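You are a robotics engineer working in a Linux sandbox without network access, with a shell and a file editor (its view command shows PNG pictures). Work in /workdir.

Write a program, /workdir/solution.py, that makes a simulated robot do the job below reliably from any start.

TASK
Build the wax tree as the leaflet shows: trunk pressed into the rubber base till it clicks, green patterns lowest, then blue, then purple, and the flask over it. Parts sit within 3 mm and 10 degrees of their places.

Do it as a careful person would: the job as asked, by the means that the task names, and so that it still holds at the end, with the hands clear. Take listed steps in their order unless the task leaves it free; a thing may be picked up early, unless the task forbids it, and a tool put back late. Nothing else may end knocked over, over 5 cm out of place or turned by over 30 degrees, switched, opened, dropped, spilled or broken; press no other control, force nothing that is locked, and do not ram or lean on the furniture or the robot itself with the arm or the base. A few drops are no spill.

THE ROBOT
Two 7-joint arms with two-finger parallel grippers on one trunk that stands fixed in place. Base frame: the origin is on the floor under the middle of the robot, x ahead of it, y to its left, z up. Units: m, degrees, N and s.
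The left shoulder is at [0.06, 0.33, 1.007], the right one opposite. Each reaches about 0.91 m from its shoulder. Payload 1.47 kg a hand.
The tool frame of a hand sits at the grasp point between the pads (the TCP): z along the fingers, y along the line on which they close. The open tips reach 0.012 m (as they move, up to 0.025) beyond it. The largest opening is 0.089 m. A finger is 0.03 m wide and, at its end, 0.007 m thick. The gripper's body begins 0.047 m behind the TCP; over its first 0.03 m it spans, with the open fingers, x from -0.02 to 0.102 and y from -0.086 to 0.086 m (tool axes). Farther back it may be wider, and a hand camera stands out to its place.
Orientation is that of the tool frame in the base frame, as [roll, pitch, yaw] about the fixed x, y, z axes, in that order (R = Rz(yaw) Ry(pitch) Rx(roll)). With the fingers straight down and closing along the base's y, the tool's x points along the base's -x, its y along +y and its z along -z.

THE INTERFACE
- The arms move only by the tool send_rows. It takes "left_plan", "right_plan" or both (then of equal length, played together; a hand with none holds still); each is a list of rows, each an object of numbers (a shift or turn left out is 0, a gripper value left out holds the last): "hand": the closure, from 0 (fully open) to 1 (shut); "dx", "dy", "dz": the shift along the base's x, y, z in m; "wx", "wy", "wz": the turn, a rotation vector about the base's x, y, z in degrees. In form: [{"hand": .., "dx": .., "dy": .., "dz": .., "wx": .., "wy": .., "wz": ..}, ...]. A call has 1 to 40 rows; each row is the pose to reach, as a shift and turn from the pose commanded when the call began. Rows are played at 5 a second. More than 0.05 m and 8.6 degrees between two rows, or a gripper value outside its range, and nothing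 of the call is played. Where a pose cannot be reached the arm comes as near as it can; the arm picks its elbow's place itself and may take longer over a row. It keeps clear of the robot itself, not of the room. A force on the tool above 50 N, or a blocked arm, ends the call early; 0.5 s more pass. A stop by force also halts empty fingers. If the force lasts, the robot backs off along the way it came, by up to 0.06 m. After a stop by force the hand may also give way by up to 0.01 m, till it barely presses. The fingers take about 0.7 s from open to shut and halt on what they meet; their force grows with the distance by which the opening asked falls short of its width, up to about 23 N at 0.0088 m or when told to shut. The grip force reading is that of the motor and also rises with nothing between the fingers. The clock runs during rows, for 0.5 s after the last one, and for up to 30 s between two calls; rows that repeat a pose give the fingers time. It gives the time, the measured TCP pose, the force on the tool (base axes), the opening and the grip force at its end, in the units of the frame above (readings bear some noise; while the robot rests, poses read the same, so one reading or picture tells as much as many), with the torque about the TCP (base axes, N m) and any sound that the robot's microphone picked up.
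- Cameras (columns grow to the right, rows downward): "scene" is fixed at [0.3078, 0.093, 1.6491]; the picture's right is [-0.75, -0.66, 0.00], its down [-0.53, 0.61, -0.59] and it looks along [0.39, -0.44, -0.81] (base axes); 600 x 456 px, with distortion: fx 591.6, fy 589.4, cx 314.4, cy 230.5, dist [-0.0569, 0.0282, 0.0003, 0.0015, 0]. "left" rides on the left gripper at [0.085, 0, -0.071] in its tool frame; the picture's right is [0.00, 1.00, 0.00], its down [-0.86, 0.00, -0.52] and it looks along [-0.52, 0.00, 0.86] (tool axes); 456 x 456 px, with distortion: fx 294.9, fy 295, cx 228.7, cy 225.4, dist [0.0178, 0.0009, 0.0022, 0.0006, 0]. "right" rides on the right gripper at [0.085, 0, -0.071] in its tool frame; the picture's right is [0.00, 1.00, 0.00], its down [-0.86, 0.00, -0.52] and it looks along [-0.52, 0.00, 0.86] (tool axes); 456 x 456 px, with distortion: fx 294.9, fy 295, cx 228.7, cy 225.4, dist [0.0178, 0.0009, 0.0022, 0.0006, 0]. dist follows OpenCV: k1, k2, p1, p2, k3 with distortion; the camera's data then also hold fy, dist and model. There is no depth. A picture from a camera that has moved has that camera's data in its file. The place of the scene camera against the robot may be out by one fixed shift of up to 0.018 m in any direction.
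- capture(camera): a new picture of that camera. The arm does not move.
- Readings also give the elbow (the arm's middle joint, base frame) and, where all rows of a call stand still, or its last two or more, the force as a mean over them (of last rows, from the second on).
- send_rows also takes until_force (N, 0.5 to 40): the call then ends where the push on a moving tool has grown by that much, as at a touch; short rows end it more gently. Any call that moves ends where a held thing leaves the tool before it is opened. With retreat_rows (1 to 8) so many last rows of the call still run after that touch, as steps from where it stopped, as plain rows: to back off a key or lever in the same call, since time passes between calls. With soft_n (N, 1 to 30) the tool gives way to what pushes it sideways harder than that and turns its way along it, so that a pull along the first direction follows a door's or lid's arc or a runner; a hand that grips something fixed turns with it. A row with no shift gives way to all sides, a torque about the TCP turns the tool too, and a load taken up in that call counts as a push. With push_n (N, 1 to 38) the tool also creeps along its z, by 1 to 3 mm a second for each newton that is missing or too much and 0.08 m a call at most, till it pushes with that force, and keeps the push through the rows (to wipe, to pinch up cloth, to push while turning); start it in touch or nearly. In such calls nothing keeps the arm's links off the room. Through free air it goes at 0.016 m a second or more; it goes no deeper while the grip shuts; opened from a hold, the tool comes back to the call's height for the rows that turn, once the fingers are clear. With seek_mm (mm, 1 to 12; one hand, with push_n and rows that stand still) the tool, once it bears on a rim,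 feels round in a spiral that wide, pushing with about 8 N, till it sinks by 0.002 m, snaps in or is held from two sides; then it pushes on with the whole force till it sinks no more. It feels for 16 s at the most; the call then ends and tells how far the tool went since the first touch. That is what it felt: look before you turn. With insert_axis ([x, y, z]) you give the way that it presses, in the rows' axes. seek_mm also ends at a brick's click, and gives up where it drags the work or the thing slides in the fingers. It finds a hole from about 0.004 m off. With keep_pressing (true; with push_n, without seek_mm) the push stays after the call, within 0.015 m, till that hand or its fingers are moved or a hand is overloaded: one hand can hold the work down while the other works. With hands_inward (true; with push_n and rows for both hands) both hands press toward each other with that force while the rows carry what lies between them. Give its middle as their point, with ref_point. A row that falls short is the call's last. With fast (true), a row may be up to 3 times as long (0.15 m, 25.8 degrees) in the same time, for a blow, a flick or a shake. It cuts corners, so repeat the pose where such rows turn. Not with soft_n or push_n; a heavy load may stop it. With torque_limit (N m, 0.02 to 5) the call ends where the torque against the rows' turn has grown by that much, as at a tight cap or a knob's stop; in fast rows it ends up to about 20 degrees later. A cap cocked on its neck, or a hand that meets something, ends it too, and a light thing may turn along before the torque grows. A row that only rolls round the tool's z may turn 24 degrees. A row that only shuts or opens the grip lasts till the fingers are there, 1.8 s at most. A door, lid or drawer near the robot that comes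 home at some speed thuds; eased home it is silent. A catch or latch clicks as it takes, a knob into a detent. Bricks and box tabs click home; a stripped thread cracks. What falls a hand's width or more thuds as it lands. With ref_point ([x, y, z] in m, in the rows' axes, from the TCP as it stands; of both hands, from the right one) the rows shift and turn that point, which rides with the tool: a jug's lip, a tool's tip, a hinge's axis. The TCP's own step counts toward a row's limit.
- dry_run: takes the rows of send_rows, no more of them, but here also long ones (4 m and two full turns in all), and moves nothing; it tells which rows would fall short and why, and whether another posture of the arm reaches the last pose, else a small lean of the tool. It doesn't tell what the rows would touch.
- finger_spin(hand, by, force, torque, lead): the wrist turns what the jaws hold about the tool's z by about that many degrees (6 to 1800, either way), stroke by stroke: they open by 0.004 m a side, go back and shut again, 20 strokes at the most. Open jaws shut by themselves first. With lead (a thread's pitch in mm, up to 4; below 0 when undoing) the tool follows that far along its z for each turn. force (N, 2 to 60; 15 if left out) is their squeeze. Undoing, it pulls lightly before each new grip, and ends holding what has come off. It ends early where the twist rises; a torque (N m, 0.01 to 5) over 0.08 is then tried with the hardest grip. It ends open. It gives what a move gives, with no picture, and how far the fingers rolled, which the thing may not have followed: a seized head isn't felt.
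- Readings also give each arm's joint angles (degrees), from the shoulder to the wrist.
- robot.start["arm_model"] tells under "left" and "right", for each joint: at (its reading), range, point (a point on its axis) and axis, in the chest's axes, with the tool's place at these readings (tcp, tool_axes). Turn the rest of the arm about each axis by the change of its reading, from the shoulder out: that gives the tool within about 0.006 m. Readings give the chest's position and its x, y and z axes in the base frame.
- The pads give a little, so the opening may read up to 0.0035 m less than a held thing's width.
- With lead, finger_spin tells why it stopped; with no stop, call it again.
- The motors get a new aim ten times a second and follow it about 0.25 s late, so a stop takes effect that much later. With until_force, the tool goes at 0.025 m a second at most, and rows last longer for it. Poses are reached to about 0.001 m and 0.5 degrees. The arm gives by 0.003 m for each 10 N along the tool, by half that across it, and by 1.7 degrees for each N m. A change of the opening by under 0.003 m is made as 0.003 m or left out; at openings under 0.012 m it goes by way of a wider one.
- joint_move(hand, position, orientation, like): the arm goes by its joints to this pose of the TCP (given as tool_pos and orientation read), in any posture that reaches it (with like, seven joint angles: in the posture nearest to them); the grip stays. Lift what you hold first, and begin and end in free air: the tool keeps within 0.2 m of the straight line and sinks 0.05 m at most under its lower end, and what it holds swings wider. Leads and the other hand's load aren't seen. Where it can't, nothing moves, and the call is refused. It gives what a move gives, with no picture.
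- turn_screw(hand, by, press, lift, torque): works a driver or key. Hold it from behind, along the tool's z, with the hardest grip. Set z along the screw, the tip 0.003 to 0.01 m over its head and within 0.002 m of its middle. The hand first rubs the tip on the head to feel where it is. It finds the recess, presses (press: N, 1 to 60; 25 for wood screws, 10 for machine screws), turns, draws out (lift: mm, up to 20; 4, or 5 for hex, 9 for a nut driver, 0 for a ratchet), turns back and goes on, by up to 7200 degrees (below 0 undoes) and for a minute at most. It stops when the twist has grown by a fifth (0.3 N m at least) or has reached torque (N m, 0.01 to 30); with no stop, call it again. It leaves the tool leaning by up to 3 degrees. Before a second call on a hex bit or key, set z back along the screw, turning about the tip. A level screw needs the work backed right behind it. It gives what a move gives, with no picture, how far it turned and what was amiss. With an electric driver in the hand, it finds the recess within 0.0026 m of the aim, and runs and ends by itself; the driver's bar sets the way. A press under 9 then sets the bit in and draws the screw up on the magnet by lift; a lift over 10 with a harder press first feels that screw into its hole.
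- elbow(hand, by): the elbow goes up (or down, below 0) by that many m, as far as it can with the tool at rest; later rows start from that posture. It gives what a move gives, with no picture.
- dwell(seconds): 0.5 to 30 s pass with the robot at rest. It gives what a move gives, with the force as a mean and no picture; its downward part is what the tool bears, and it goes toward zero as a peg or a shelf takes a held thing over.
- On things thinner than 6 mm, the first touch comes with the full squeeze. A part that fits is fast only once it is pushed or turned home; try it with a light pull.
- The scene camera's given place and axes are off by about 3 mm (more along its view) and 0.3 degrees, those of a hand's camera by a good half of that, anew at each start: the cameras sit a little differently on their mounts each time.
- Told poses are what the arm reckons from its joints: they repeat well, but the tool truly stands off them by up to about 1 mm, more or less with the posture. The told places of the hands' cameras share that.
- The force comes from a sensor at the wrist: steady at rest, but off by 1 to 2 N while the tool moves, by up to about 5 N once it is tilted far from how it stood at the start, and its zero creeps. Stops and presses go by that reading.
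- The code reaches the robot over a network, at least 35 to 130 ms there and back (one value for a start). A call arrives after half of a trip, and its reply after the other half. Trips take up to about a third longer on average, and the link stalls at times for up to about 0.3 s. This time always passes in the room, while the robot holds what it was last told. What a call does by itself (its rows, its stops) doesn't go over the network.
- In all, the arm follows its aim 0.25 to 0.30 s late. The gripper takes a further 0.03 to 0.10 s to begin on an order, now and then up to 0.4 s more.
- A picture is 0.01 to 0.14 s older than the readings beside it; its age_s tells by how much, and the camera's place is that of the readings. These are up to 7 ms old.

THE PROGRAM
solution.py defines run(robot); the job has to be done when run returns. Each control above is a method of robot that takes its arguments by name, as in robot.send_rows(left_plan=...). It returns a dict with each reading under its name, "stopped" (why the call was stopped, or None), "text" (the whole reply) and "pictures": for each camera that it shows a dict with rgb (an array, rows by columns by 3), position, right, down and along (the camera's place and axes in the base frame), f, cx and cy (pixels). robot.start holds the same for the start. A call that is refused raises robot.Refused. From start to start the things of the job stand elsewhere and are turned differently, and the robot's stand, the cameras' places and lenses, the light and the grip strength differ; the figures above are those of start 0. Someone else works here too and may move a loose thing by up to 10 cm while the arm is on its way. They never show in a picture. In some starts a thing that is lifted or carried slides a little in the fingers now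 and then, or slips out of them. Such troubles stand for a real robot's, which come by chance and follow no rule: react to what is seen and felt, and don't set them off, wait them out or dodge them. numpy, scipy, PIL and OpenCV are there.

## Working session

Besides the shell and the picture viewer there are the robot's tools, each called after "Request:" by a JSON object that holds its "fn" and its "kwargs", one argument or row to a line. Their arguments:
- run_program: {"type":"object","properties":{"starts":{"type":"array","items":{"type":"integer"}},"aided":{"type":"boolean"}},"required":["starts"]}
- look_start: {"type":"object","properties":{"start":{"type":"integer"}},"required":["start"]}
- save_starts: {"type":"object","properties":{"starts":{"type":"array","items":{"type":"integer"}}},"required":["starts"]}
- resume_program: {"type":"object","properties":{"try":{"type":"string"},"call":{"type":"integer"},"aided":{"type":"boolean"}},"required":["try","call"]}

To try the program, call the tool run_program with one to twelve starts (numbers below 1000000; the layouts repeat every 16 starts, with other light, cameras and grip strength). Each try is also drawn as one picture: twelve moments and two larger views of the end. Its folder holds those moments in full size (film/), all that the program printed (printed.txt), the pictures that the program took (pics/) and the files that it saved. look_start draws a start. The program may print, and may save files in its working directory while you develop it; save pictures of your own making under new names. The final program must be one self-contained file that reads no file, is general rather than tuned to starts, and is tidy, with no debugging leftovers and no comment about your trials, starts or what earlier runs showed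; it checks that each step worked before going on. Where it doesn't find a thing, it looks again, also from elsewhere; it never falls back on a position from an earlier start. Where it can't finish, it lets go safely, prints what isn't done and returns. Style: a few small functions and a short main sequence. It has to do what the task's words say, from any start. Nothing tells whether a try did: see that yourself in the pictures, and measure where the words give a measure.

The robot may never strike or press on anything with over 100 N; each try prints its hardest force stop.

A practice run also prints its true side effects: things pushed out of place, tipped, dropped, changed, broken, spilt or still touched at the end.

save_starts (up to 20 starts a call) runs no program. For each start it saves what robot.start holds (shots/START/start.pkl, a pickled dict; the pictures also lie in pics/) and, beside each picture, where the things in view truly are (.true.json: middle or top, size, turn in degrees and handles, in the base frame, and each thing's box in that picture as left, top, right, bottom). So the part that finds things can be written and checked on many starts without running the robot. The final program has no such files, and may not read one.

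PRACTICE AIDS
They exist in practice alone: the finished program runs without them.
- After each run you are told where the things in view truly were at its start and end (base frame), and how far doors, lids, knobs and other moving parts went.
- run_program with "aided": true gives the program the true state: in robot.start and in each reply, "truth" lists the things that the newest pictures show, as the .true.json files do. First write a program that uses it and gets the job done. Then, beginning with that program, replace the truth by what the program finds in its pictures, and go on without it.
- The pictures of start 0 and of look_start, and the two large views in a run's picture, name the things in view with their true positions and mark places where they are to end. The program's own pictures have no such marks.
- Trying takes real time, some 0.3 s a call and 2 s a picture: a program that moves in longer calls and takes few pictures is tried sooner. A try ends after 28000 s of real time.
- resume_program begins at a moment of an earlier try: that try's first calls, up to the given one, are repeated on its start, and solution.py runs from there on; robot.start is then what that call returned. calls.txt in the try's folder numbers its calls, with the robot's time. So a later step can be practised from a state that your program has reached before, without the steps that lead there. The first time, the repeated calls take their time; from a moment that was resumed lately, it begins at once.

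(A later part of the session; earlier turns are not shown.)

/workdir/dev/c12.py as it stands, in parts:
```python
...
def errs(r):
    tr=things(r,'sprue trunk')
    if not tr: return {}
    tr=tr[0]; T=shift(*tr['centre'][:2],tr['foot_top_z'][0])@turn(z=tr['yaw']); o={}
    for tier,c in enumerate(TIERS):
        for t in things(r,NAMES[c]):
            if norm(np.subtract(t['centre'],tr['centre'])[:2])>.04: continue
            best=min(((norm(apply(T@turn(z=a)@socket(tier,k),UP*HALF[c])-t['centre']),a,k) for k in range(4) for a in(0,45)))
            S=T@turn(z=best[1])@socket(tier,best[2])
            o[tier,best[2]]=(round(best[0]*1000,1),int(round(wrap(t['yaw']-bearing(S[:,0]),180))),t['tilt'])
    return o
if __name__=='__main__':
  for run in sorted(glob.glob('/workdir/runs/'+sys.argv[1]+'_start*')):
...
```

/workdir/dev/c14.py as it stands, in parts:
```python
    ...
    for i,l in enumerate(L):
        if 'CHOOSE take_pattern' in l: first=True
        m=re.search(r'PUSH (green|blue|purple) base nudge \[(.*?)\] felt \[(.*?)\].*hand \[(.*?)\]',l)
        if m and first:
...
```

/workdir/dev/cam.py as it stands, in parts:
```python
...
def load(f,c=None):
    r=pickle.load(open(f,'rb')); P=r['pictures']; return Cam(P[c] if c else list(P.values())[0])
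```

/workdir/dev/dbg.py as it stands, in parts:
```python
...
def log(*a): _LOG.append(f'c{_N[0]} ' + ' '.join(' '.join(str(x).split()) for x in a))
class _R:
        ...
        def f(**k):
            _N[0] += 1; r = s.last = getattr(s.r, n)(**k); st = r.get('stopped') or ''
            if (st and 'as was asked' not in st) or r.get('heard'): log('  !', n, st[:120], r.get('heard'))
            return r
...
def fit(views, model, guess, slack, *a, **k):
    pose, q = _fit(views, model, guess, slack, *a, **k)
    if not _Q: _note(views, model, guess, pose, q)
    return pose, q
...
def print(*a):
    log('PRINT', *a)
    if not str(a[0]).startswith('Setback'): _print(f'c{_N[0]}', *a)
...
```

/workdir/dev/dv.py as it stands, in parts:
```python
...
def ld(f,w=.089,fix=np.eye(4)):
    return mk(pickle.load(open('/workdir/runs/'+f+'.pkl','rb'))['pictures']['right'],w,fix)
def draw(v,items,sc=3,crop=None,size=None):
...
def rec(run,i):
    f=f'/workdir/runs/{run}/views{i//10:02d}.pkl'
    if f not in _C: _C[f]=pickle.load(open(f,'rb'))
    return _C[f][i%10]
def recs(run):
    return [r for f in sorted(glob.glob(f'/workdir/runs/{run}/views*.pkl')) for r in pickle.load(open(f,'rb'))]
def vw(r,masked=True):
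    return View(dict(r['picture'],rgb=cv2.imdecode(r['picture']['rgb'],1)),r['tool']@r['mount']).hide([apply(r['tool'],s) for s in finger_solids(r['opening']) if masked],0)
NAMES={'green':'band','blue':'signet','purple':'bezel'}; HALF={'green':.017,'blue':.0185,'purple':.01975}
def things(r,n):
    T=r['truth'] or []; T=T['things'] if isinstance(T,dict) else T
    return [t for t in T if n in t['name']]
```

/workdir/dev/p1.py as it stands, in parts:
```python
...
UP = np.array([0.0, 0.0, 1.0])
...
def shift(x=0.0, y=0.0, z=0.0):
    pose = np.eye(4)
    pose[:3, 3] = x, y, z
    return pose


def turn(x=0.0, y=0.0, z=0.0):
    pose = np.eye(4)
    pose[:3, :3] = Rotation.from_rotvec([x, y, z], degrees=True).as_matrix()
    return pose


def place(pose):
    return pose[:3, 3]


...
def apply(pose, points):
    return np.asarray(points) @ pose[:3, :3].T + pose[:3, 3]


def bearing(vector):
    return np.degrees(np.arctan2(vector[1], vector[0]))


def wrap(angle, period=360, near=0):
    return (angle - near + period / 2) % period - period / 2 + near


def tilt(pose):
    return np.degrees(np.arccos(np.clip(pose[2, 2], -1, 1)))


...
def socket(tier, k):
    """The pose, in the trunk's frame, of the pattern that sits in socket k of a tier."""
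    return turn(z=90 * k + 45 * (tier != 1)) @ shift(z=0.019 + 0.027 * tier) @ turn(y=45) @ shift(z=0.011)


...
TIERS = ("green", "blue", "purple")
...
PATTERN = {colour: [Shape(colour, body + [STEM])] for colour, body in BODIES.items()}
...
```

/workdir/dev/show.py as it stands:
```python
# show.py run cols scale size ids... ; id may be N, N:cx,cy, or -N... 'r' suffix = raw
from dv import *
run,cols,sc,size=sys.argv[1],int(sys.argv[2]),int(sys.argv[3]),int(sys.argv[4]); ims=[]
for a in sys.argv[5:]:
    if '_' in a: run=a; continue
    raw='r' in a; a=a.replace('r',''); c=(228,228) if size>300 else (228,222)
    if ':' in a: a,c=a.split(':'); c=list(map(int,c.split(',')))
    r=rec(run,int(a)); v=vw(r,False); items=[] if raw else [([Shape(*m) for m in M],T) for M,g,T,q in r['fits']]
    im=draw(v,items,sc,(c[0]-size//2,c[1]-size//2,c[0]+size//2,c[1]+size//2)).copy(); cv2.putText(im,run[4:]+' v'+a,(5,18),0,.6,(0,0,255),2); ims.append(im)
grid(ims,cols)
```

View /workdir/v/m.png

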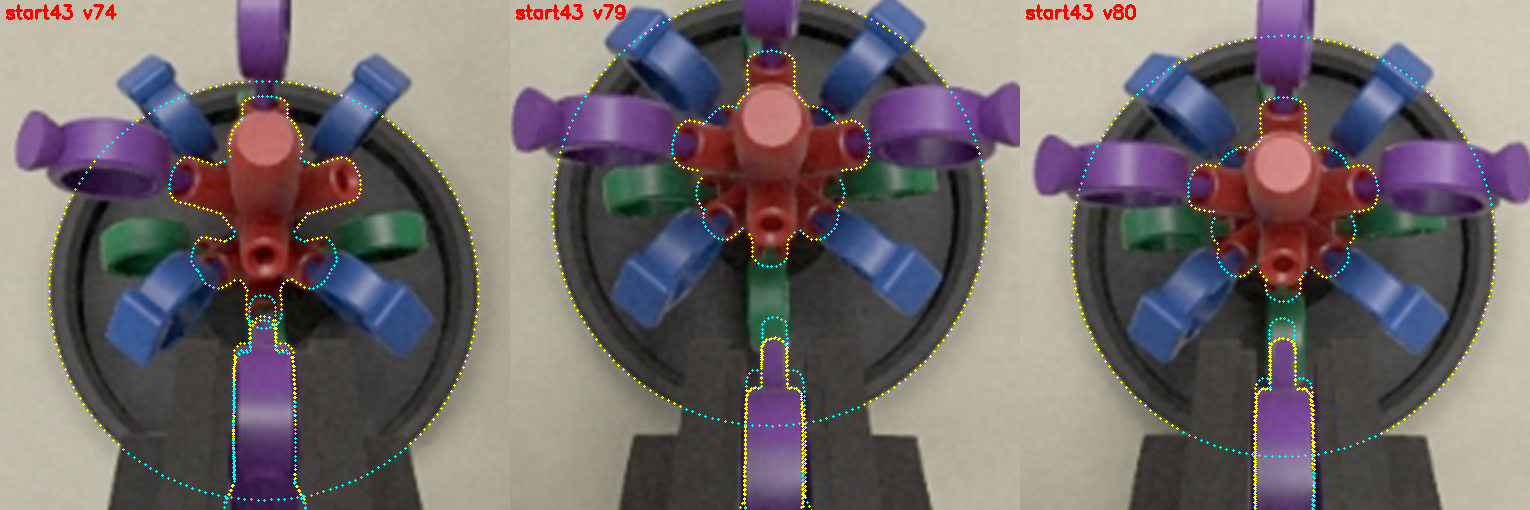

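```bash
cd /workdir/dev; cat > c15.py <<'E'
from dv import *
import re
def arr(s): return np.array(s.split(),float)
def pushes(run):
    L=open(f'/workdir/runs/{run}/log.txt').read().split('\n'); first=True
    for i,l in enumerate(L):
        if 'CHOOSE take_pattern' in l: first=True
        m=re.search(r'fit held_pose v(\d+)',l)
        if m: vid=int(m[1])
        m=re.search(r'PUSH (green|blue|purple) base nudge \[(.*?)\] felt \[(.*?)\].*hand \[(.*?)\]',l)
        if m:
            yield vid,m[1],first,arr(m[3]); first=False
if __name__=='__main__':
  rows=[]
  for run in sorted(glob.glob('/workdir/runs/'+sys.argv[1]+'_start*')):
    run=run.split('/')[-1]
    for vid,c,first,felt in pushes(run):
        if not first: continue
        r=rec(run,vid); F=r['fits']; top=max(f[3] for f in F[:-1]); P=next(f[2] for f in F[:-1] if f[3]>top-.08); T=F[-1][2]; tier=TIERS.index(c)
        mid=apply(P,UP*HALF[c]); t=min(things(r,NAMES[c]),key=lambda t:norm(t['centre']-mid)); tr=things(r,'sprue trunk')[0]
        S=min((T@socket(tier,k) for k in range(4)),key=lambda S:norm(place(S)-place(P)))
        TT=shift(*tr['centre'][:2],.752)@turn(z=wrap(tr['yaw'],90,bearing(T[:,0]))); ST=TT@inv(T)@S
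        eh=(t['centre']-mid)@S[:3,:3]*1000; es=(apply(ST,UP*.01)-apply(S,UP*.01))@S[:3,:3]*1000
        rows.append(np.r_[int(run[9:]),tier,felt[2],eh,es,eh-es+[*felt[:2],0],t['tilt']-tilt(P)])
  R=np.array(rows); R=R[R[:,2]>-4]; ok=R[:,2]<4; pickle.dump(R,open('c15.pkl','wb'))
  print('start: felt | hand err | socket err | rel err | tilt err')
  for s in np.unique(R[:,0]): print(int(s),R[ok&(R[:,0]==s)].mean(0)[2:])
  for t in range(3): print('tier',t,R[ok&(R[:,1]==t)].mean(0)[2:])
  print('sd',R[ok].std(0)[2:]); print('corr felt~',np.corrcoef(R[ok][:,2:].T)[0]); print(R[~ok][:,[0,1,2,9,10,11,12]])
E
python c15.py 018
```

```text
start: felt | hand err | socket err | rel err | tilt err
36 [ 0.23 -0.63  0.06  0.    0.43  0.08 -0.39 -1.06 -0.13  0.39 -0.39]
37 [ 1.35 -0.11 -0.01 -0.02 -0.35 -0.21  0.41  0.12  0.1  -0.43  0.63]
38 [ 1.78  0.02 -0.18 -0.28 -0.03 -0.02  0.27 -0.02 -0.18 -0.54  0.07]
39 [ 1.07 -0.18 -0.02 -0.15  0.13 -0.1   0.28 -0.39 -0.13 -0.43  0.06]
40 [ 0.59  0.09  0.24  0.01  0.67  0.11 -0.02 -0.53  0.09  0.03  0.13]
41 [ 1.17  0.11 -0.44  0.1   0.45 -0.43  0.44 -0.41 -0.13 -0.34 -0.11]
42 [ 1.11 -0.28 -0.3  -0.18  0.17 -0.31  0.29 -0.5  -0.12 -0.47 -0.13]
43 [-0.88 -1.08  0.07  0.26  0.52 -0.05 -0.58 -1.59 -0.05  0.84 -0.97]
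44 [-0.03 -0.54 -0.13  0.19  0.71  0.01 -0.22 -1.47 -0.14  0.41 -0.95]
45 [ 0.94 -0.25 -0.18 -0.18  0.23 -0.28  0.11 -0.64  0.13 -0.29 -0.26]
46 [ 0.   -0.74 -0.    0.1   0.49  0.27 -0.15 -1.36 -0.27  0.25 -0.71]
47 [ 0.31 -0.61  0.14  0.12  0.1   0.12  0.01 -0.9  -0.08  0.11 -0.03]
tier 0 [ 0.04 -0.23 -0.02  0.2   0.42 -0.16 -0.16 -0.81  0.01  0.35  0.37]
tier 1 [ 0.63 -0.33 -0.22 -0.1   0.38 -0.11  0.07 -0.81 -0.25 -0.17 -0.55]
tier 2 [ 1.41 -0.47  0.08 -0.13  0.03  0.09  0.26 -0.48  0.02 -0.39 -0.45]
sd [0.96 0.62 0.54 0.49 0.6  0.53 0.46 0.68 0.51 0.66 0.83]
corr felt~ [ 1.    0.25 -0.12 -0.44 -0.41 -0.05  0.63  0.68  0.04 -0.76 -0.03]
[[37.    2.    9.7   0.65  0.78 -1.    0.44]
 [38.    1.    6.   -0.06  0.39 -2.25  0.52]
 [38.    1.    9.1   0.36 -1.42 -0.65  0.42]
 [38.    2.    8.2  -0.6  -1.06 -1.   -0.17]
 [40.    2.    8.6  -1.08 -0.05 -0.66 -2.19]
 [41.    0.    7.4  -0.54 -0.79 -0.04  0.14]
 [42.    0.    7.7  -1.02 -0.63  0.39 -0.63]
 [42.    1.    8.    0.08 -0.47 -0.17 -0.27]
 [42.    2.    8.9   0.11  0.79 -0.98 -0.88]
 [43.    0.    9.2  -2.11 -0.64  1.19  0.04]
 [43.    1.    7.5  -2.02  0.72  1.31 -1.68]
 [43.    2.    8.6  -4.12  0.25  1.44 -2.94]
 [44.    0.    7.1  -0.7   0.19  0.76  0.31]
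 [44.    1.    7.4  -0.36 -0.33  0.04 -0.97]
 [44.    2.    7.3  -1.4   0.38 -0.07 -1.34]
 [45.    2.    8.7  -0.04  0.52 -0.48 -0.91]
 [45.    2.    8.6  -0.31 -0.81 -1.07 -0.03]
 [46.    1.    8.5  -0.05 -0.46  0.11 -0.43]
 [46.    2.    7.2  -0.04  0.18  0.66  0.29]]
```

```bash
cd /workdir/dev; cat > c16.py <<'E'
from dv import *
import re
def arr(s): return np.array(s.split(),float)
def bp(run):
    L=open(f'/workdir/runs/{run}/log.txt').read().split('\n'); n=0
    for i,l in enumerate(L):
        if 'CHOOSE' in l: n=0
        m=re.search(r'fit held_pose v(\d+)',l)
        if m: vid=int(m[1])
        m=re.search(r'PUSH (green|blue|purple) hole nudge \[(.*?)\] felt \[(.*?)\] farther (\S+)',l)
        if m: yield vid,m[1],n,arr(m[3]),float(m[4]); n+=1
if __name__=='__main__':
  for run in sorted(glob.glob('/workdir/runs/'+sys.argv[1]+'_start*')):
    run=run.split('/')[-1]
    for vid,c,n,felt,far in bp(run):
        if n==0:
            r=rec(run,vid); F=r['fits']; top=max(f[3] for f in F[:-1]); P,q=next(f[2:] for f in F[:-1] if f[3]>top-.08); H=F[-1][2]
            mid=apply(P,UP*HALF[c]); t=min(things(r,NAMES[c]),key=lambda t:norm(t['centre']-mid)); B=things(r,'pattern block')
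            R=turn(z=bearing(r['tool'][:,0]))[:3,:3]; eh=None
            if B:
                B=B[0]; hs=apply(shift(*B['centre'][:2],.746)@turn(z=B['yaw']),[(x,y,0) for x in (-.063,-.021,.021,.063) for y in (-.046,0,.046)]); eh=(hs[norm(hs-place(H),axis=1).argmin()]-place(H))@R*1000
            print(f'\n{run[4:]} v{vid} {c} w{r["opening"]*1000:.1f} lean {np.degrees(np.arcsin(r["tool"][2,0])):.0f} q{q:.2f} mid',((t['centre']-mid)@R*1000).round(1),f'tilt {t["tilt"]}/{tilt(P):.0f} hole',None if eh is None else eh.round(1)[:2],'h',end=' ')
        print(felt[2],end=' ')
E
python c16.py 017; python c16.py 016
```

```text
start0 v63 green w20.9 lean 80 q0.45 mid [-0.6  0.2 -0.8] tilt 2/1 hole [-1.  0.] h 7.8 11.8 10.7 9.4 9.6 8.6 9.2 7.1 10.9 7.6 
start0 v103 blue w10.3 lean 77 q0.79 mid [-6.9  0.3 -0.4] tilt 2/19 hole [-1.  -0.2] h 8.0 11.3 
start0 v115 blue w10.3 lean 78 q0.58 mid [-5.3 -0.1 -1.4] tilt 2/20 hole [-0.7 -0.2] h 10.9 9.8 8.6 10.1 10.0 8.8 9.2 10.3 8.5 10.4 
start0 v134 blue w10.3 lean 76 q0.78 mid [-6.8 -0.3 -0.7] tilt 1/18 hole [-1.1 -0.3] h 8.1 10.9 8.4 10.3 8.7 10.4 8.6 10.4 8.7 10.0 
start0 v153 blue w10.3 lean 77 q0.75 mid [-6.7  0.2 -1.2] tilt 1/20 hole [-1.1  0.1] h 7.9 
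start0 v164 blue w10.8 lean 77 q0.69 mid [-6.2 -0.5 -0.5] tilt 2/19 hole [-0.9 -0.3] h 7.8 11.1 8.9 9.6 9.3 9.8 9.1 9.9 9.0 10.3 
start0 v186 purple w20.9 lean 77 q0.48 mid [-4.3  0.8 -0.7] tilt 6/7 hole [-0.5 -0.3] h 9.1 20.7 6.6 22.1 6.7 5.9 30.5 21.6 1.2 
start0 v213 purple w20.9 lean 77 q0.50 mid [-1.  -0.5 -0.7] tilt 1/2 hole [-1.1 -0.1] h 3.6 
start2 v36 green w8.1 lean 77 q0.53 mid [-0.6  0.2  0.2] tilt 2/2 hole [ 0.1 -0.1] h 10.2 9.6 9.1 9.6 1.0 
start2 v190 purple w9.9 lean 77 q0.68 mid [-4.6  1.3 -0.5] tilt 1/12 hole [-0.1  0.3] h 9.3 10.3 9.4 9.2 9.8 9.3 9.2 9.8 9.6 10.2 
start2 v209 purple w8.1 lean 77 q0.64 mid [-8.8  0.8  3.5] tilt 11/4 hole [-0.2 -0. ] h 5.5 
start2 v237 purple w9.9 lean 76 q0.64 mid [-5.3  1.   0.4] tilt 1/11 hole [0.6 0. ] h 8.7 10.1 9.3 9.6 9.6 9.0 9.8 9.4 9.5 9.7 
start6 v70 green w20.8 lean 79 q0.52 mid [0.  0.6 0.7] tilt 3/1 hole [-0.5 -0.1] h 6.4 12.0 11.1 10.4 4.2 
start6 v84 green w20.8 lean 76 q0.52 mid [-1.5 -0.7  1.4] tilt 6/8 hole [0.3 0.7] h 15.4 4.9 
start6 v121 green w20.5 lean 79 q0.49 mid [-0.   0.2  0. ] tilt 1/2 hole [0.9 0.6] h 8.3 
start6 v153 green w20.8 lean 79 q0.50 mid [-0.2 -0.3  0.7] tilt 2/2 hole [1.  0.5] h 7.8 11.4 7.8 10.9 5.3 
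start6 v174 green w8.0 lean 76 q0.54 mid [ 1.2  0.5 -1.2] tilt 2/1 hole [ 0.5 -0.4] h 1.6 
start6 v213 green w20.8 lean 78 q0.52 mid [-0.1 -0.8  0.1] tilt 2/4 hole [-0.1 -1.4] h 105.6 84.7 70.0 57.0 48.7 42.2 36.8 32.5 28.2 26.0 
start6 v249 green w20.8 lean 79 q0.47 mid [-0.1  0.5 -0.6] tilt 1/4 hole [ 0.  -0.6] h 11.5 7.5 7.9 11.2 10.1 11.3 5.5 
start6 v265 green w20.8 lean 78 q0.46 mid [ 0.6 -0.1 -1. ] tilt 2/4 hole [ 0.2 -0. ] h 10.5 9.3 10.2 10.1 7.5 9.1 9.8 9.4 9.2 10.4 
start6 v284 green w20.8 lean 78 q0.52 mid [-0.3  0.3 -0.3] tilt 2/3 hole [-0.6 -0.2] h 9.9 9.7 8.6 8.2 20.9 17.8 
start6 v330 green w20.8 lean 78 q0.45 mid [ 0.2 -0.1  0. ] tilt 1/3 hole [-0.8 -0.2] h 8.7 
start6 v446 purple w20.8 lean 76 q0.55 mid [-0.1  0.2 -1. ] tilt 1/2 hole [0.7 0.4] h 3.3 
start7 v73 green w8.0 lean 77 q0.61 mid [ 0.6 -0.7 -0.9] tilt 2/3 hole [ 0.2 -0.4] h 11.2 9.4 9.5 9.6 9.4 9.6 0.2 
start7 v105 green w20.8 lean 79 q0.55 mid [-0.3 -0.4 -0.3] tilt 1/3 hole [-0.1 -0.9] h 10.0 11.2 8.8 10.6 8.6 6.7 22.9 4.2 
start7 v134 green w20.8 lean 80 q0.55 mid [-0.4 -0.7 -0.8] tilt 1/1 hole [-0.2 -0.4] h 6.8 12.3 9.1 7.9 10.5 10.2 9.8 9.6 9.7 9.1 
start7 v162 green w20.8 lean 79 q0.55 mid [ 0.2 -0.8 -0.6] tilt 1/1 hole [-0.1 -0.8] h 5.9 12.9 11.4 8.1 8.2 11.7 6.8 22.0 4.0 
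start7 v180 green w20.8 lean 80 q0.64 mid [-2.5  1.  -2. ] tilt 8/15 hole [ 0.3 -0.8] h 2.3 
start7 v220 blue w10.5 lean 77 q0.57 mid [ 0.9  0.5 -1.2] tilt 1/5 hole [-0.2 -0.5] h 117.2 6.1 18.3 5.9 8.9 9.6 9.5 9.4 9.8 9.0 
start7 v239 blue w10.5 lean 77 q0.63 mid [-4.4 -1.3 -0.9] tilt 1/17 hole [-0.1 -0.1] h 9.1 11.2 8.7 
start7 v252 blue w10.5 lean 77 q0.59 mid [-5.3 -0.9 -1.1] tilt 1/18 hole [-0.2 -0.2] h 8.9 10.8 8.7 10.3 9.0 9.8 9.0 10.0 9.1 9.8 
start7 v271 blue w10.5 lean 77 q0.51 mid [ 0.5 -0.2 -0.5] tilt 2/1 hole [-0.2 -0.3] h 10.5 0.1 
start7 v334 purple w20.8 lean 78 q0.62 mid [-0.2 -0.7 -0.1] tilt 0/2 hole [-0.2  0.1] h 9.1 2.0 
start1 v42 green w20.7 lean 74 q0.54 mid [-0.5  1.1  1. ] tilt 4/1 hole [0.3 1.2] h 8.4 7.9 8.1 9.4 10.1 10.0 9.0 11.2 8.5 8.7 
start1 v70 green w20.7 lean 74 q0.64 mid [-1.8  3.4 -0.8] tilt 4/17 hole [0.4 1.5] h 9.7 5.3 
start1 v127 purple w20.7 lean 72 q0.53 mid [ 0.6  1.7 -1.3] tilt 0/1 hole [0.  1.4] h 3.7 
start2 v46 green w20.9 lean 72 q0.62 mid [-0.6  0.2 -0.4] tilt 0/1 hole [ 0.  -0.5] h 4.3 
start2 v77 blue w20.9 lean 73 q0.60 mid [-0.5  1.2  0.2] tilt 0/1 hole [-0.3  0.2] h 3.7 
start3 v69 green w20.9 lean 73 q0.60 mid [-0.4 -0.4 -0.8] tilt 1/1 hole [-0.4 -0.7] h 4.4 
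start3 v224 purple w20.9 lean 73 q0.69 mid [-1.6 -0.3  0.3] tilt 1/1 hole [-0.5 -0.8] h 19.4 16.3 13.5 10.6 9.8 9.6 9.1 14.1 6.5 14.6 
start3 v243 purple w20.9 lean 73 q0.70 mid [-1.3 -0.3  0.1] tilt 0/1 hole [-0.4 -0.6] h 19.5 16.4 18.3 10.9 9.5 9.2 9.2 9.6 9.2 10.1 
start3 v262 purple w20.9 lean 72 q0.70 mid [-1.  -0.   0.7] tilt 0/1 hole [-0.8 -1. ] h 19.7 16.8 14.1 10.9 9.6 9.7 9.2 9.5 9.4 10.1 
start3 v281 purple w20.9 lean 73 q0.70 mid [-2.  -0.5  0.4] tilt 0/1 hole [-0.1 -0.8] h 19.6 16.8 14.0 11.0 9.6 9.5 9.5 9.4 9.3 10.1 
start4 v31 green w20.7 lean 71 q0.51 mid [0.6 0.2 0.6] tilt 2/4 hole [ 1.7 -0. ] h 8.8 7.8 7.3 10.7 7.7 9.4 9.6 10.7 8.5 10.0 
start4 v52 green w20.7 lean 74 q0.49 mid [ 0.7 -0.2  0.5] tilt 2/2 hole [ 1.6 -0.6] h 2.8 
```

```bash
cd /workdir/dev; cat > c17.py <<'E'
from c15 import *
import os
if not os.path.exists('held.pkl'):
  D=[]
  for run in sorted(glob.glob('/workdir/runs/018_start*')):
    run=run.split('/')[-1]
    for vid,c,first,felt in pushes(run):
        if first:
            r=dict(rec(run,vid)); g=r['fits'][0][1]; r['fits']=None; t=min(things(r,NAMES[c]),key=lambda t:norm(t['centre']-apply(g,UP*HALF[c]))); D.append((run,vid,c,r,g,t))
  pickle.dump(D,open('held.pkl','wb'))
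D=pickle.load(open('held.pkl','rb'))
V=[vw(d[3]) for d in D]
def ev(name,f):
    R=[]
    for (run,vid,c,r,g,t),v in zip(D,V):
        P,q=f(v,PATTERN[c],g); e=(apply(P,UP*HALF[c])-t['centre'])@P[:3,:3]*1000; dt=tilt(P)-t['tilt']
        R.append(np.r_[int(run[9:]),TIERS.index(c),q,e[0]-np.radians(dt)*HALF[c]*1000,e[1:],dt,norm(apply(P,UP*.024)-apply(g,UP*.024))*1000])
    R=np.array(R); i=[k for k,d in enumerate(D) if d[:2]==('018_start43',79)][0]; N=np.delete(R,i,0)
    print(name,'mean',N.mean(0)[2:],'sd',N.std(0)[2:],'maxmove %.1f'%N[:,-1].max(),'\n   slid',R[i,2:],'\n   tipx by tier',[N[N[:,1]==k,3].mean().round(1).item() for k in range(3)],'by start',np.array([N[N[:,0]==k,3].mean() for k in range(36,48)]).round(1))
if __name__=='__main__':
  for s in ([3,.7,.3,1.5,2.5,1],[3,.7,3,1.5,2.5,1],[8,.7,8,1.5,10,1],[8,.7,8,1.5,2,1],[1,.7,1,1.5,1,1]):
    ev(str(s),lambda v,m,g: fit([v],m,g,s,(20,14,10,6,3,2),.024))
E
python c17.py; python show.py 018_start43 3 2 310 74r 79r 018_start36 20r
```

```text
[3, 0.7, 0.3, 1.5, 2.5, 1] mean [0.86 0.28 0.1  0.03 0.22 0.55] sd [0.06 0.61 0.54 0.52 0.84 0.3 ] maxmove 1.7 
   slid [ 0.69  8.45 -0.32 -9.19  2.6   8.08] 
   tipx by tier [0.4, 0.2, 0.3] by start [ 0.5  0.2 -0.1  0.2 -0.  -0.2  0.2  1.   0.3  0.3  0.4  0.6]
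[3, 0.7, 3, 1.5, 2.5, 1] mean [ 0.88 -0.02  0.1   0.45 -0.4   1.77] sd [0.07 1.27 0.54 1.48 0.73 1.35] maxmove 10.1 
   slid [ 0.84  0.34 -0.29 -0.82  4.18  8.25] 
   tipx by tier [0.6, -0.3, -0.3] by start [ 0.   0.5 -0.4  0.2 -0.2  0.2 -0.1 -0.6 -0.7  0.1  0.3  0.4]
[8, 0.7, 8, 1.5, 10, 1] mean [ 0.88  0.05  0.1   0.48 -0.49  2.22] sd [0.06 1.89 0.54 1.96 1.01 2.18] maxmove 14.9 
   slid [ 1.   -2.63 -0.32  2.74 -0.89 12.54] 
   tipx by tier [0.8, -0.3, -0.4] by start [ 0.4  0.5 -0.4  0.2 -0.3  0.3 -0.2 -0.8 -0.7  0.4  0.7  0.4]
[8, 0.7, 8, 1.5, 2, 1] mean [ 0.88  0.09  0.1   0.37 -0.34  2.14] sd [0.06 1.87 0.54 1.94 0.78 2.1 ] maxmove 14.2 
   slid [ 0.96 -2.08 -0.34  1.78  0.51 11.33] 
   tipx by tier [0.9, -0.4, -0.3] by start [ 0.5  0.5 -0.4  0.2 -0.2  0.3 -0.1 -0.8 -0.7  0.4  0.7  0.5]
[1, 0.7, 1, 1.5, 1, 1] mean [0.87 0.17 0.09 0.16 0.09 0.87] sd [0.07 0.63 0.54 0.71 0.51 0.42] maxmove 2.2 
   slid [ 0.62  2.68 -0.2  -3.39  3.48  6.23] 
   tipx by tier [0.5, -0.0, 0.1] by start [ 0.2  0.4 -0.2  0.3  0.  -0.2  0.2  0.4 -0.2  0.3  0.3  0.6]
```

View /workdir/v/m.png

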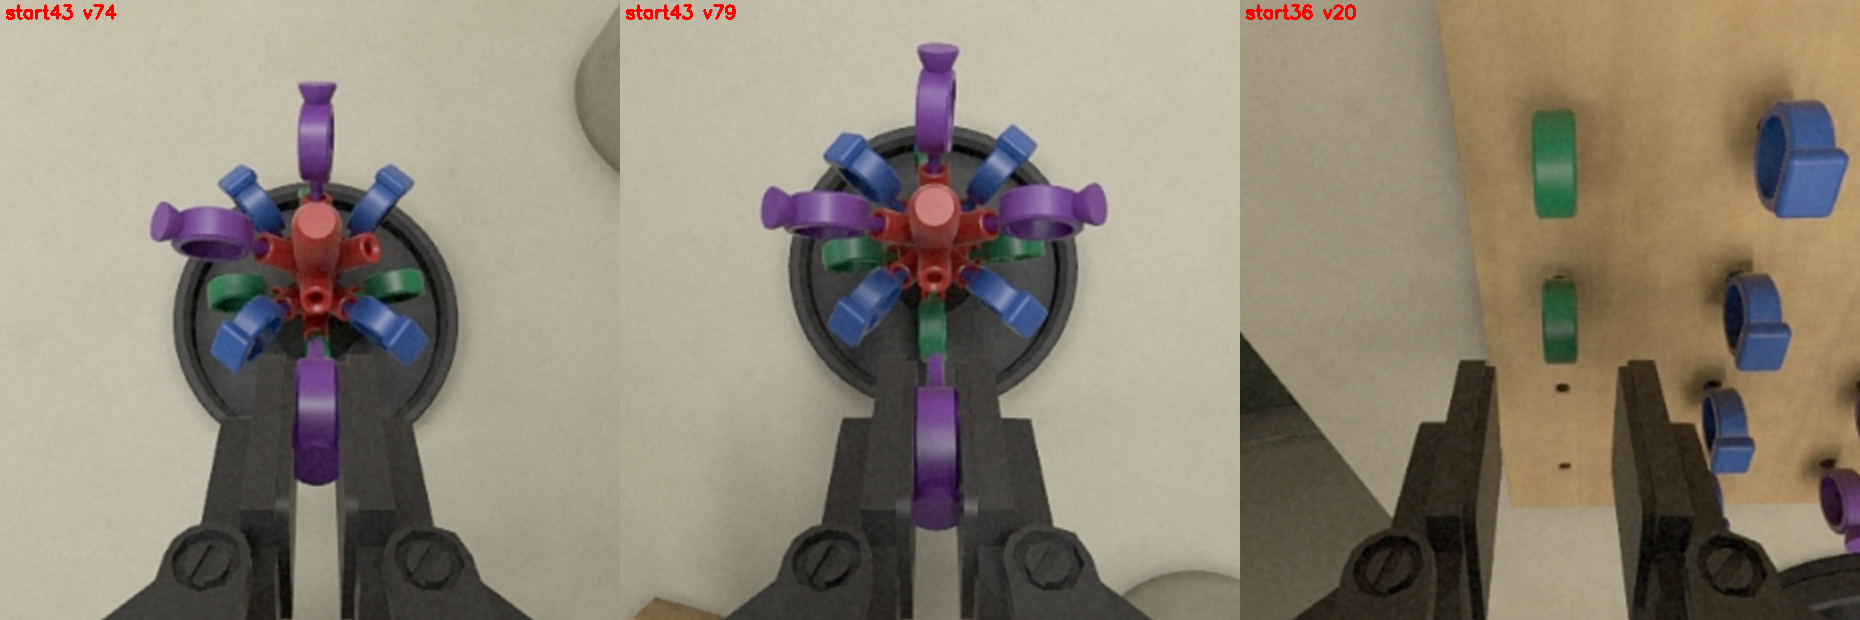

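```bash
cd /workdir/dev; ls ../runs | cut -d_ -f1 | uniq -c | tr '\n' ' '; cat > c18.py <<'E'
from dv import *
for run in sorted(glob.glob('/workdir/runs/0*_start*')):
    run=run.split('/')[-1]
    if run[:3] not in ('008','009','010','011','012','014','015','016','017','018'): continue
    try: R=recs(run)
    except Exception as e: continue
    last=None; n=0
    for i,r in enumerate(R):
        if not isinstance(r,dict) or not r.get('truth'): continue
        w=r['opening']
        if not .0015<w<.0135: last=None; continue
        name='pattern' if .006<w<.0108 else 'sprue trunk' if w>.0108 else 'flask'
        T=things(r,name)
        if not T: continue
        t=min(T,key=lambda t:norm(t['centre']-place(r['tool']))); d=apply(inv(r['tool']),t['centre'])*1000
        if name=='pattern': h=[HALF[c] for c in TIERS if NAMES[c] in t['name']][0]; exp=np.array([3.8,0,21+24-h*1000])
        elif name=='flask': exp=np.array([-31,-49,51.]); d[1]=-abs(d[1])
        else: exp=np.array([0,0,66.])
        if last is None: n+=1
        if tilt(r['tool'])>125 and norm(d-exp)>(5 if name=='flask' else 2.8) and (last is None or norm(d-last)>2): print(run,i,t['name'][4:10],'w %.1f'%(w*1000),(d-exp).round(1),'tilt',t.get('tilt'),'lean %.0f'%(180-tilt(r['tool'])),'first' if last is None else 'later')
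        last=d
E
python c18.py
```

```text
      1 002       1 003       1 004       1 005       1 006       1 007       6 008       3 010      12 011       6 012       4 013       1 014       6 015       5 016       4 017      12 018 010_start1 86 bezel  w 9.6 [ 7.8 -0.7  5.2] tilt 45 lean 27 first
010_start1 96 bezel  w 9.6 [ 3.2 -0.7 -1.2] tilt 45 lean 25 first
010_start1 107 bezel  w 9.6 [ 2.3 -0.6 -3. ] tilt 29 lean 26 first
010_start4 26 band p w 8.2 [ 1.6 -0.5 -3.5] tilt 45 lean 45 first
010_start4 35 band p w 8.2 [ 1.4  0.1 -2.8] tilt 45 lean 45 first
010_start4 60 signet w 9.9 [ 1.3 -0.7 -2.4] tilt 45 lean 45 first
010_start4 77 bezel  w 9.5 [ 3.  -0.2 -3. ] tilt 45 lean 25 first
010_start4 88 bezel  w 9.5 [ 4.6 -0.4 -3.6] tilt 21 lean 27 first
010_start7 48 signet w 10.5 [2.2 0.2 2.5] tilt 45 lean 45 first
011_start0 35 signet w 10.3 [ 0.6 -0.2  4. ] tilt 45 lean 35 first
011_start0 45 signet w 10.3 [-4.9  1.   5.9] tilt 39 lean 35 first
011_start11 38 signet w 10.4 [-2.8 -0.2  1.5] tilt 42 lean 45 first
011_start11 43 signet w 10.4 [ 1.4 -0.1  2.6] tilt 44 lean 35 first
011_start11 67 bezel  w 8.4 [-143.8  -47.1  -93.6] tilt 50 lean 40 first
011_start11 68 bezel  w 8.4 [-109.6   27.4   83.4] tilt 50 lean 39 later
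011_start11 69 bezel  w 8.4 [-110.    30.5   80.7] tilt 50 lean 39 later
011_start12 54 bezel  w 9.6 [ 3.1  0.3 -0.5] tilt 45 lean 35 first
011_start12 66 bezel  w 8.4 [-202.7  -64.4 -141. ] tilt 50 lean 40 first
011_start12 67 bezel  w 8.4 [-109.3   27.7   84.3] tilt 50 lean 39 later
011_start13 64 bezel  w 8.4 [-143.7  -52.8  -93.3] tilt 50 lean 40 first
011_start13 65 bezel  w 8.4 [-109.5   30.    82.2] tilt 50 lean 39 later
011_start14 63 bezel  w 8.5 [-201.   -70.7 -140.6] tilt 50 lean 40 first
011_start14 64 bezel  w 8.5 [-110.    26.    83.7] tilt 50 lean 39 later
011_start14 65 bezel  w 8.5 [-110.4   32.1   82.1] tilt 50 lean 40 later
011_start14 66 bezel  w 8.5 [-108.4   31.1   79.3] tilt 50 lean 40 later
011_start2 67 bezel  w 8.4 [-183.  -123.  -125.3] tilt 50 lean 40 first
011_start2 68 bezel  w 8.4 [-84.5  25.  102.5] tilt 49 lean 39 later
011_start2 69 bezel  w 8.4 [-85.4  30.4 100.8] tilt 50 lean 39 later
011_start3 9 band p w 8.1 [ 2.3  0.9 -2.2] tilt 45 lean 35 first
011_start3 14 band p w 8.1 [ 2.6  0.6 -1.6] tilt 45 lean 35 first
011_start3 36 signet w 10.4 [2.9 0.5 1.4] tilt 45 lean 35 first
011_start3 61 bezel  w 9.6 [ 2.4 -0.1 -1.9] tilt 45 lean 35 first
011_start3 70 bezel  w 8.4 [-136.6  -66.9  -88.3] tilt 50 lean 40 first
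011_start3 71 bezel  w 8.4 [-108.2   26.6   84.3] tilt 50 lean 39 later
011_start5 66 bezel  w 8.3 [-131.5  -88.9  -82.5] tilt 50 lean 40 first
011_start5 67 bezel  w 8.3 [-110.1   27.6   83.7] tilt 50 lean 39 later
011_start5 68 bezel  w 8.3 [-88.6  31.9 103.3] tilt 50 lean 40 later
011_start5 69 bezel  w 8.3 [-111.1   31.7   80.7] tilt 50 lean 40 later
011_start5 70 bezel  w 8.3 [-107.4   30.3   81.2] tilt 50 lean 40 later
011_start6 63 bezel  w 8.3 [-197.5 -114.8 -138.3] tilt 50 lean 40 first
011_start6 64 bezel  w 8.3 [-109.5   25.2   83.1] tilt 50 lean 39 later
011_start8 65 bezel  w 8.5 [-117.6  -88.8  -72.9] tilt 50 lean 40 first
011_start8 66 bezel  w 8.5 [-111.4   27.6   82.2] tilt 50 lean 40 later
011_start8 67 bezel  w 8.5 [-85.6  29.9 101.6] tilt 50 lean 39 later
011_start8 68 bezel  w 8.5 [-104.4   29.3   73.9] tilt 50 lean 40 later
011_start8 69 bezel  w 8.5 [-103.4   28.    71.4] tilt 50 lean 40 later
011_start8 70 bezel  w 8.5 [-80.2  27.5  92.3] tilt 50 lean 40 later
011_start8 71 bezel  w 8.5 [-81.7  30.   95.4] tilt 50 lean 40 later
011_start8 72 bezel  w 8.5 [-109.5   31.2   79.4] tilt 50 lean 40 later
011_start9 60 bezel  w 9.6 [ 2.5  0.4 -1.5] tilt 45 lean 25 first
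011_start9 64 bezel  w 8.5 [-172.2 -104.7 -113. ] tilt 50 lean 40 first
011_start9 65 bezel  w 8.5 [-112.6   31.4   85.1] tilt 50 lean 40 later
012_start0 54 band p w 7.9 [-2.8 -0.   0.5] tilt 2 lean 40 first
012_start0 64 band p w 7.9 [-3.6  1.6 -0.3] tilt 2 lean 40 first
012_start0 74 band p w 7.9 [-4.  -0.2 -0.6] tilt 3 lean 39 first
012_start0 84 band p w 7.9 [-4.9 -1.1  0.9] tilt 4 lean 39 first
012_start0 94 band p w 7.9 [-5.3 -0.5  0.2] tilt 5 lean 40 first
012_start0 104 band p w 7.9 [-4.6  0.1  1.6] tilt 3 lean 39 first
012_start0 114 band p w 7.9 [-3.6 -0.9 -0.8] tilt 2 lean 40 first
012_start0 124 band p w 7.9 [-3.6 -0.1 -0.5] tilt 2 lean 40 first
012_start3 72 band p w 8.1 [-3.1  0.3 -1.5] tilt 3 lean 39 first
012_start3 83 band p w 8.1 [-3.2  0.2 -1.9] tilt 2 lean 40 first
012_start3 94 band p w 8.1 [-3.2  0.1 -0.3] tilt 3 lean 39 first
012_start3 105 band p w 8.1 [-4.2  0.3 -1.3] tilt 3 lean 39 first
012_start3 116 band p w 8.1 [-4.2  2.8 -2.3] tilt 2 lean 40 first
012_start3 117 band p w 8.1 [-3.8  0.9 -0.4] tilt 2 lean 40 later
012_start3 127 band p w 8.1 [-2.9 -2.  -1.3] tilt 3 lean 39 first
012_start3 128 band p w 8.1 [-3.1  0.4 -1. ] tilt 3 lean 39 later
012_start3 138 band p w 8.1 [-2.8 -0.5 -0.4] tilt 3 lean 39 first
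015_start0 17 band p w 7.9 [  5.6  -0.2 -11.4] tilt 45 lean 35 first
015_start1 292 signet w 10.4 [-11.6  -0.4  -1.7] tilt 2 lean 11 first
015_start4 29 band p w 8.2 [-12.1  -0.3  -1. ] tilt 2 lean 8 first
015_start4 41 band p w 8.2 [-12.2  -0.6  -1.3] tilt 2 lean 8 first
015_start4 53 band p w 8.2 [-12.3  -0.4  -1.2] tilt 2 lean 8 first
015_start4 65 band p w 8.2 [-11.5   0.2  -1.1] tilt 2 lean 8 first
015_start4 77 band p w 8.2 [-12.    0.   -0.5] tilt 2 lean 8 first
015_start4 89 band p w 8.2 [-12.1   0.1  -0.4] tilt 2 lean 8 first
015_start4 101 band p w 8.2 [-11.7   0.4   0.2] tilt 2 lean 8 first
015_start4 113 band p w 8.2 [-11.1   0.2  -0.2] tilt 2 lean 8 first
015_start4 125 band p w 8.2 [-11.9   0.1  -0.8] tilt 3 lean 7 first
015_start5 24 band p w 7.9 [  5.9   0.3 -10.8] tilt 45 lean 45 first
016_start1 135 bezel  w 9.6 [ 3.5 -1.6 -0.3] tilt 44 lean 35 first
017_start0 221 bezel  w 9.7 [ 2.2 -0.5 -2. ] tilt 49 lean 35 first
018_start36 77 bezel  w 8.4 [-117.7   32.3   97.4] tilt 50 lean 40 first
018_start36 78 bezel  w 8.4 [-110.5   32.6   88.3] tilt 50 lean 40 later
018_start37 79 bezel  w 8.4 [-116.9   32.1   97.3] tilt 50 lean 40 first
018_start37 80 bezel  w 8.4 [-109.1   31.1   88.9] tilt 50 lean 40 later
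018_start37 81 bezel  w 8.4 [-113.6   29.8   83.6] tilt 50 lean 40 later
018_start38 82 bezel  w 8.3 [-115.2   31.9   97.9] tilt 50 lean 40 first
018_start38 83 bezel  w 8.3 [-108.7   30.8   88.6] tilt 50 lean 40 later
018_start38 84 bezel  w 8.3 [-112.8   30.    83.7] tilt 50 lean 40 later
018_start38 85 bezel  w 8.3 [-113.7   30.6   86.1] tilt 50 lean 40 later
018_start38 87 bezel  w 8.3 [-114.4   30.6   86.9] tilt 50 lean 40 later
018_start39 78 bezel  w 8.3 [-117.    33.3   96.8] tilt 50 lean 40 first
018_start39 79 bezel  w 8.3 [-110.1   33.4   87.6] tilt 50 lean 40 later
018_start40 85 bezel  w 8.4 [-120.4   34.6   95.7] tilt 50 lean 40 first
018_start40 86 bezel  w 8.4 [-112.9   35.1   86.5] tilt 50 lean 40 later
018_start40 87 bezel  w 8.4 [-91.5  29.5 105.9] tilt 50 lean 40 later
018_start41 82 bezel  w 8.4 [-117.5   31.7   98.3] tilt 50 lean 40 first
018_start41 83 bezel  w 8.4 [-110.3   35.1   89.8] tilt 50 lean 40 later
018_start42 83 bezel  w 8.5 [-117.7   34.4   97. ] tilt 50 lean 40 first
018_start42 84 bezel  w 8.5 [-109.8   32.7   88.6] tilt 50 lean 40 later
018_start43 22 band p w 8.0 [ 2.3  1.3 -1.1] tilt 45 lean 35 first
018_start43 52 signet w 10.4 [ 2.1  0.  -2.1] tilt 45 lean 35 first
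018_start43 78 bezel  w 9.2 [-0.8  0.7 -8.9] tilt 41 lean 35 first
018_start44 93 bezel  w 8.3 [-117.4   33.3   97.1] tilt 50 lean 40 first
018_start44 94 bezel  w 8.3 [-110.2   34.7   88. ] tilt 50 lean 40 later
018_start45 81 bezel  w 8.4 [-116.9   33.4   98.6] tilt 50 lean 40 first
018_start45 82 bezel  w 8.4 [-109.9   32.3   89.2] tilt 50 lean 40 later
018_start46 75 bezel  w 9.5 [ 2.9  0.3 -0.8] tilt 45 lean 35 first
018_start46 81 bezel  w 8.5 [-117.9   33.2   97.4] tilt 50 lean 40 first
018_start46 82 bezel  w 8.5 [-111.2   32.    87.1] tilt 50 lean 40 later
018_start46 83 bezel  w 8.5 [-112.9   31.1   84.3] tilt 50 lean 40 later
018_start47 78 bezel  w 8.4 [-116.3   31.9   99.7] tilt 50 lean 40 first
018_start47 79 bezel  w 8.4 [-109.3   32.1   89.8] tilt 50 lean 40 later
```

```bash
cd /workdir/dev; cat > c19.py <<'E'
from c17 import *
def f(v,m,g,s):
    P,q=fit([v],m,g,s,(20,14,10,6,3,2),.024); c=place(v.camera); u=(place(P)-c)/norm(place(P)-c)
    d=(apply(g,UP*.024)-apply(P,UP*.024))@u; E.append(d*1000)
    return shift(*u*d)@P,q
for s in ([8,.7,8,1.5,10,1],[5,.7,5,1.5,5,1]):
    E=[]; ev(str(s),lambda v,m,g:f(v,m,g,s)); E=np.array(E); print(np.percentile(E,[0,2,10,25,50,75,90,98,100]),[(D[i][0][4:],D[i][1],round(E[i])) for i in np.flatnonzero(abs(E)>5)])
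E
python c19.py; grep -n "fit\|PRINT" ../runs/018_start40/log.txt | tail -22 | head -10 | cut -c1-140; grep -h "fit find.*steel" ../runs/018_start*/log.txt | awk '{printf "%s ",$7}'
```

```text
[8, 0.7, 8, 1.5, 10, 1] mean [ 0.88  0.67  0.1  -0.34 -0.49  0.5 ] sd [0.06 0.7  0.54 0.55 1.01 0.25] maxmove 1.4 
   slid [ 1.    4.98 -0.27 -5.92 -0.89  4.93] 
   tipx by tier [0.6, 0.5, 1.0] by start [1.  0.6 0.3 0.5 0.4 0.3 0.6 1.5 0.7 0.6 0.8 1. ]
[-14.9   -8.22  -0.96   0.19   1.49   2.64   3.74   4.63  11.53] [('start36', 11, -11), ('start41', 65, -15), ('start43', 74, 6), ('start43', 79, 12), ('start45', 11, -8), ('start46', 57, -15)]
[5, 0.7, 5, 1.5, 5, 1] mean [ 0.88  0.66  0.1  -0.33 -0.47  0.48] sd [0.06 0.68 0.54 0.55 0.87 0.25] maxmove 1.4 
   slid [ 0.98  4.89 -0.28 -5.83 -0.42  5.01] 
   tipx by tier [0.5, 0.5, 0.9] by start [0.9 0.6 0.3 0.5 0.4 0.3 0.6 1.5 0.7 0.6 0.8 1. ]
[-14.14  -4.82  -1.22   0.18   1.33   2.56   3.35   4.56  11.04] [('start36', 11, -10), ('start41', 65, -13), ('start43', 74, 6), ('start43', 79, 11), ('start46', 57, -14)]
436:c434 fit find v81 steel q 0.34 at [ 827.2 -393.6 740. ] yaw 5.0 head 0 tilt 0.0 ax 0.00 d [ 5.2 -1.6 0. 0. 0. 5. ]
437:c434 fit find v81 steel q 0.28 at [ 821.4 -256.5 740. ] yaw 96.0 head 0 tilt 0.0 ax 0.00 d [ 5.4 -2.5 0. 0. 0. 96. ]
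438:c434 PRINT Setback: no standing flask can be found
439:c436 fit find v82 steel q 0.00 at [ 737.3 -625.4 740. ] yaw 120.2 head 0 tilt 0.0 ax 0.00 d [ -2.7 0.6 0. 0. 0. 120.2]
440:c436 fit find v82 steel q 0.36 at [ 713.1 -633.3 740. ] yaw 31.5 head 0 tilt 0.0 ax 0.00 d [ 3.1 -3.3 0. 0. 0. 31.5]
441:c436 fit find v82 steel q 0.23 at [ 481.4 -657.9 740. ] yaw 177.3 head 0 tilt 0.0 ax 0.00 d [ 1.4 2.1 0. 0. 0. 177.3]
442:c436 fit find v82 steel q 0.36 at [ 842. -512.6 740. ] yaw -148.9 head 0 tilt 0.0 ax 0.00 d [ 2. 1.4 0. -0. -0. -148.9]
443:c436 fit find v82 steel q 0.38 at [ 864.6 -531.3 740. ] yaw 41.7 head 0 tilt 0.0 ax 0.00 d [-3.4 2.7 0. 0. 0. 41.7]
444:c438 fit find v83 steel q 0.77 at [ 738.5 -626. 740. ] yaw 53.7 head 0 tilt 0.0 ax 0.00 d [-1.5 -0. 0. 0. 0. 53.7]
446:c441 fit track v84 steel q 0.92 at [ 737.7 -623.1 742.9] yaw 53.7 head 0 tilt 0.0 ax 0.00 d [1.8 2.4 2.9 0. 0. 0. ]
1.00 0.00 0.35 0.30 0.36 0.31 0.31 0.32 0.33 0.82 0.96 0.00 0.41 0.36 0.21 0.25 0.88 0.00 0.38 0.33 0.35 0.37 0.39 0.64 0.37 0.48 0.40 0.29 0.30 0.33 0.27 0.28 0.13 0.43 0.24 0.31 0.59 0.65 0.47 0.37 0.23 0.24 0.27 0.24 0.41 0.34 0.28 0.00 0.36 0.23 0.36 0.38 0.77 0.00 0.32 0.40 0.30 0.38 0.45 0.39 0.23 0.25 0.35 0.32 0.27 0.57 0.28 0.25 0.85 0.98 0.00 0.41 0.56 0.22 0.26 1.00 0.98 0.11 0.44 0.15 0.27 0.54 0.35 0.94 0.00 0.49 0.36 0.26 0.20 0.43 0.40 0.85 
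```

```bash
cd /workdir/dev; python show.py 018_start40 4 1 456 82r 83r 84r 78r
```

```text
(no output)
```

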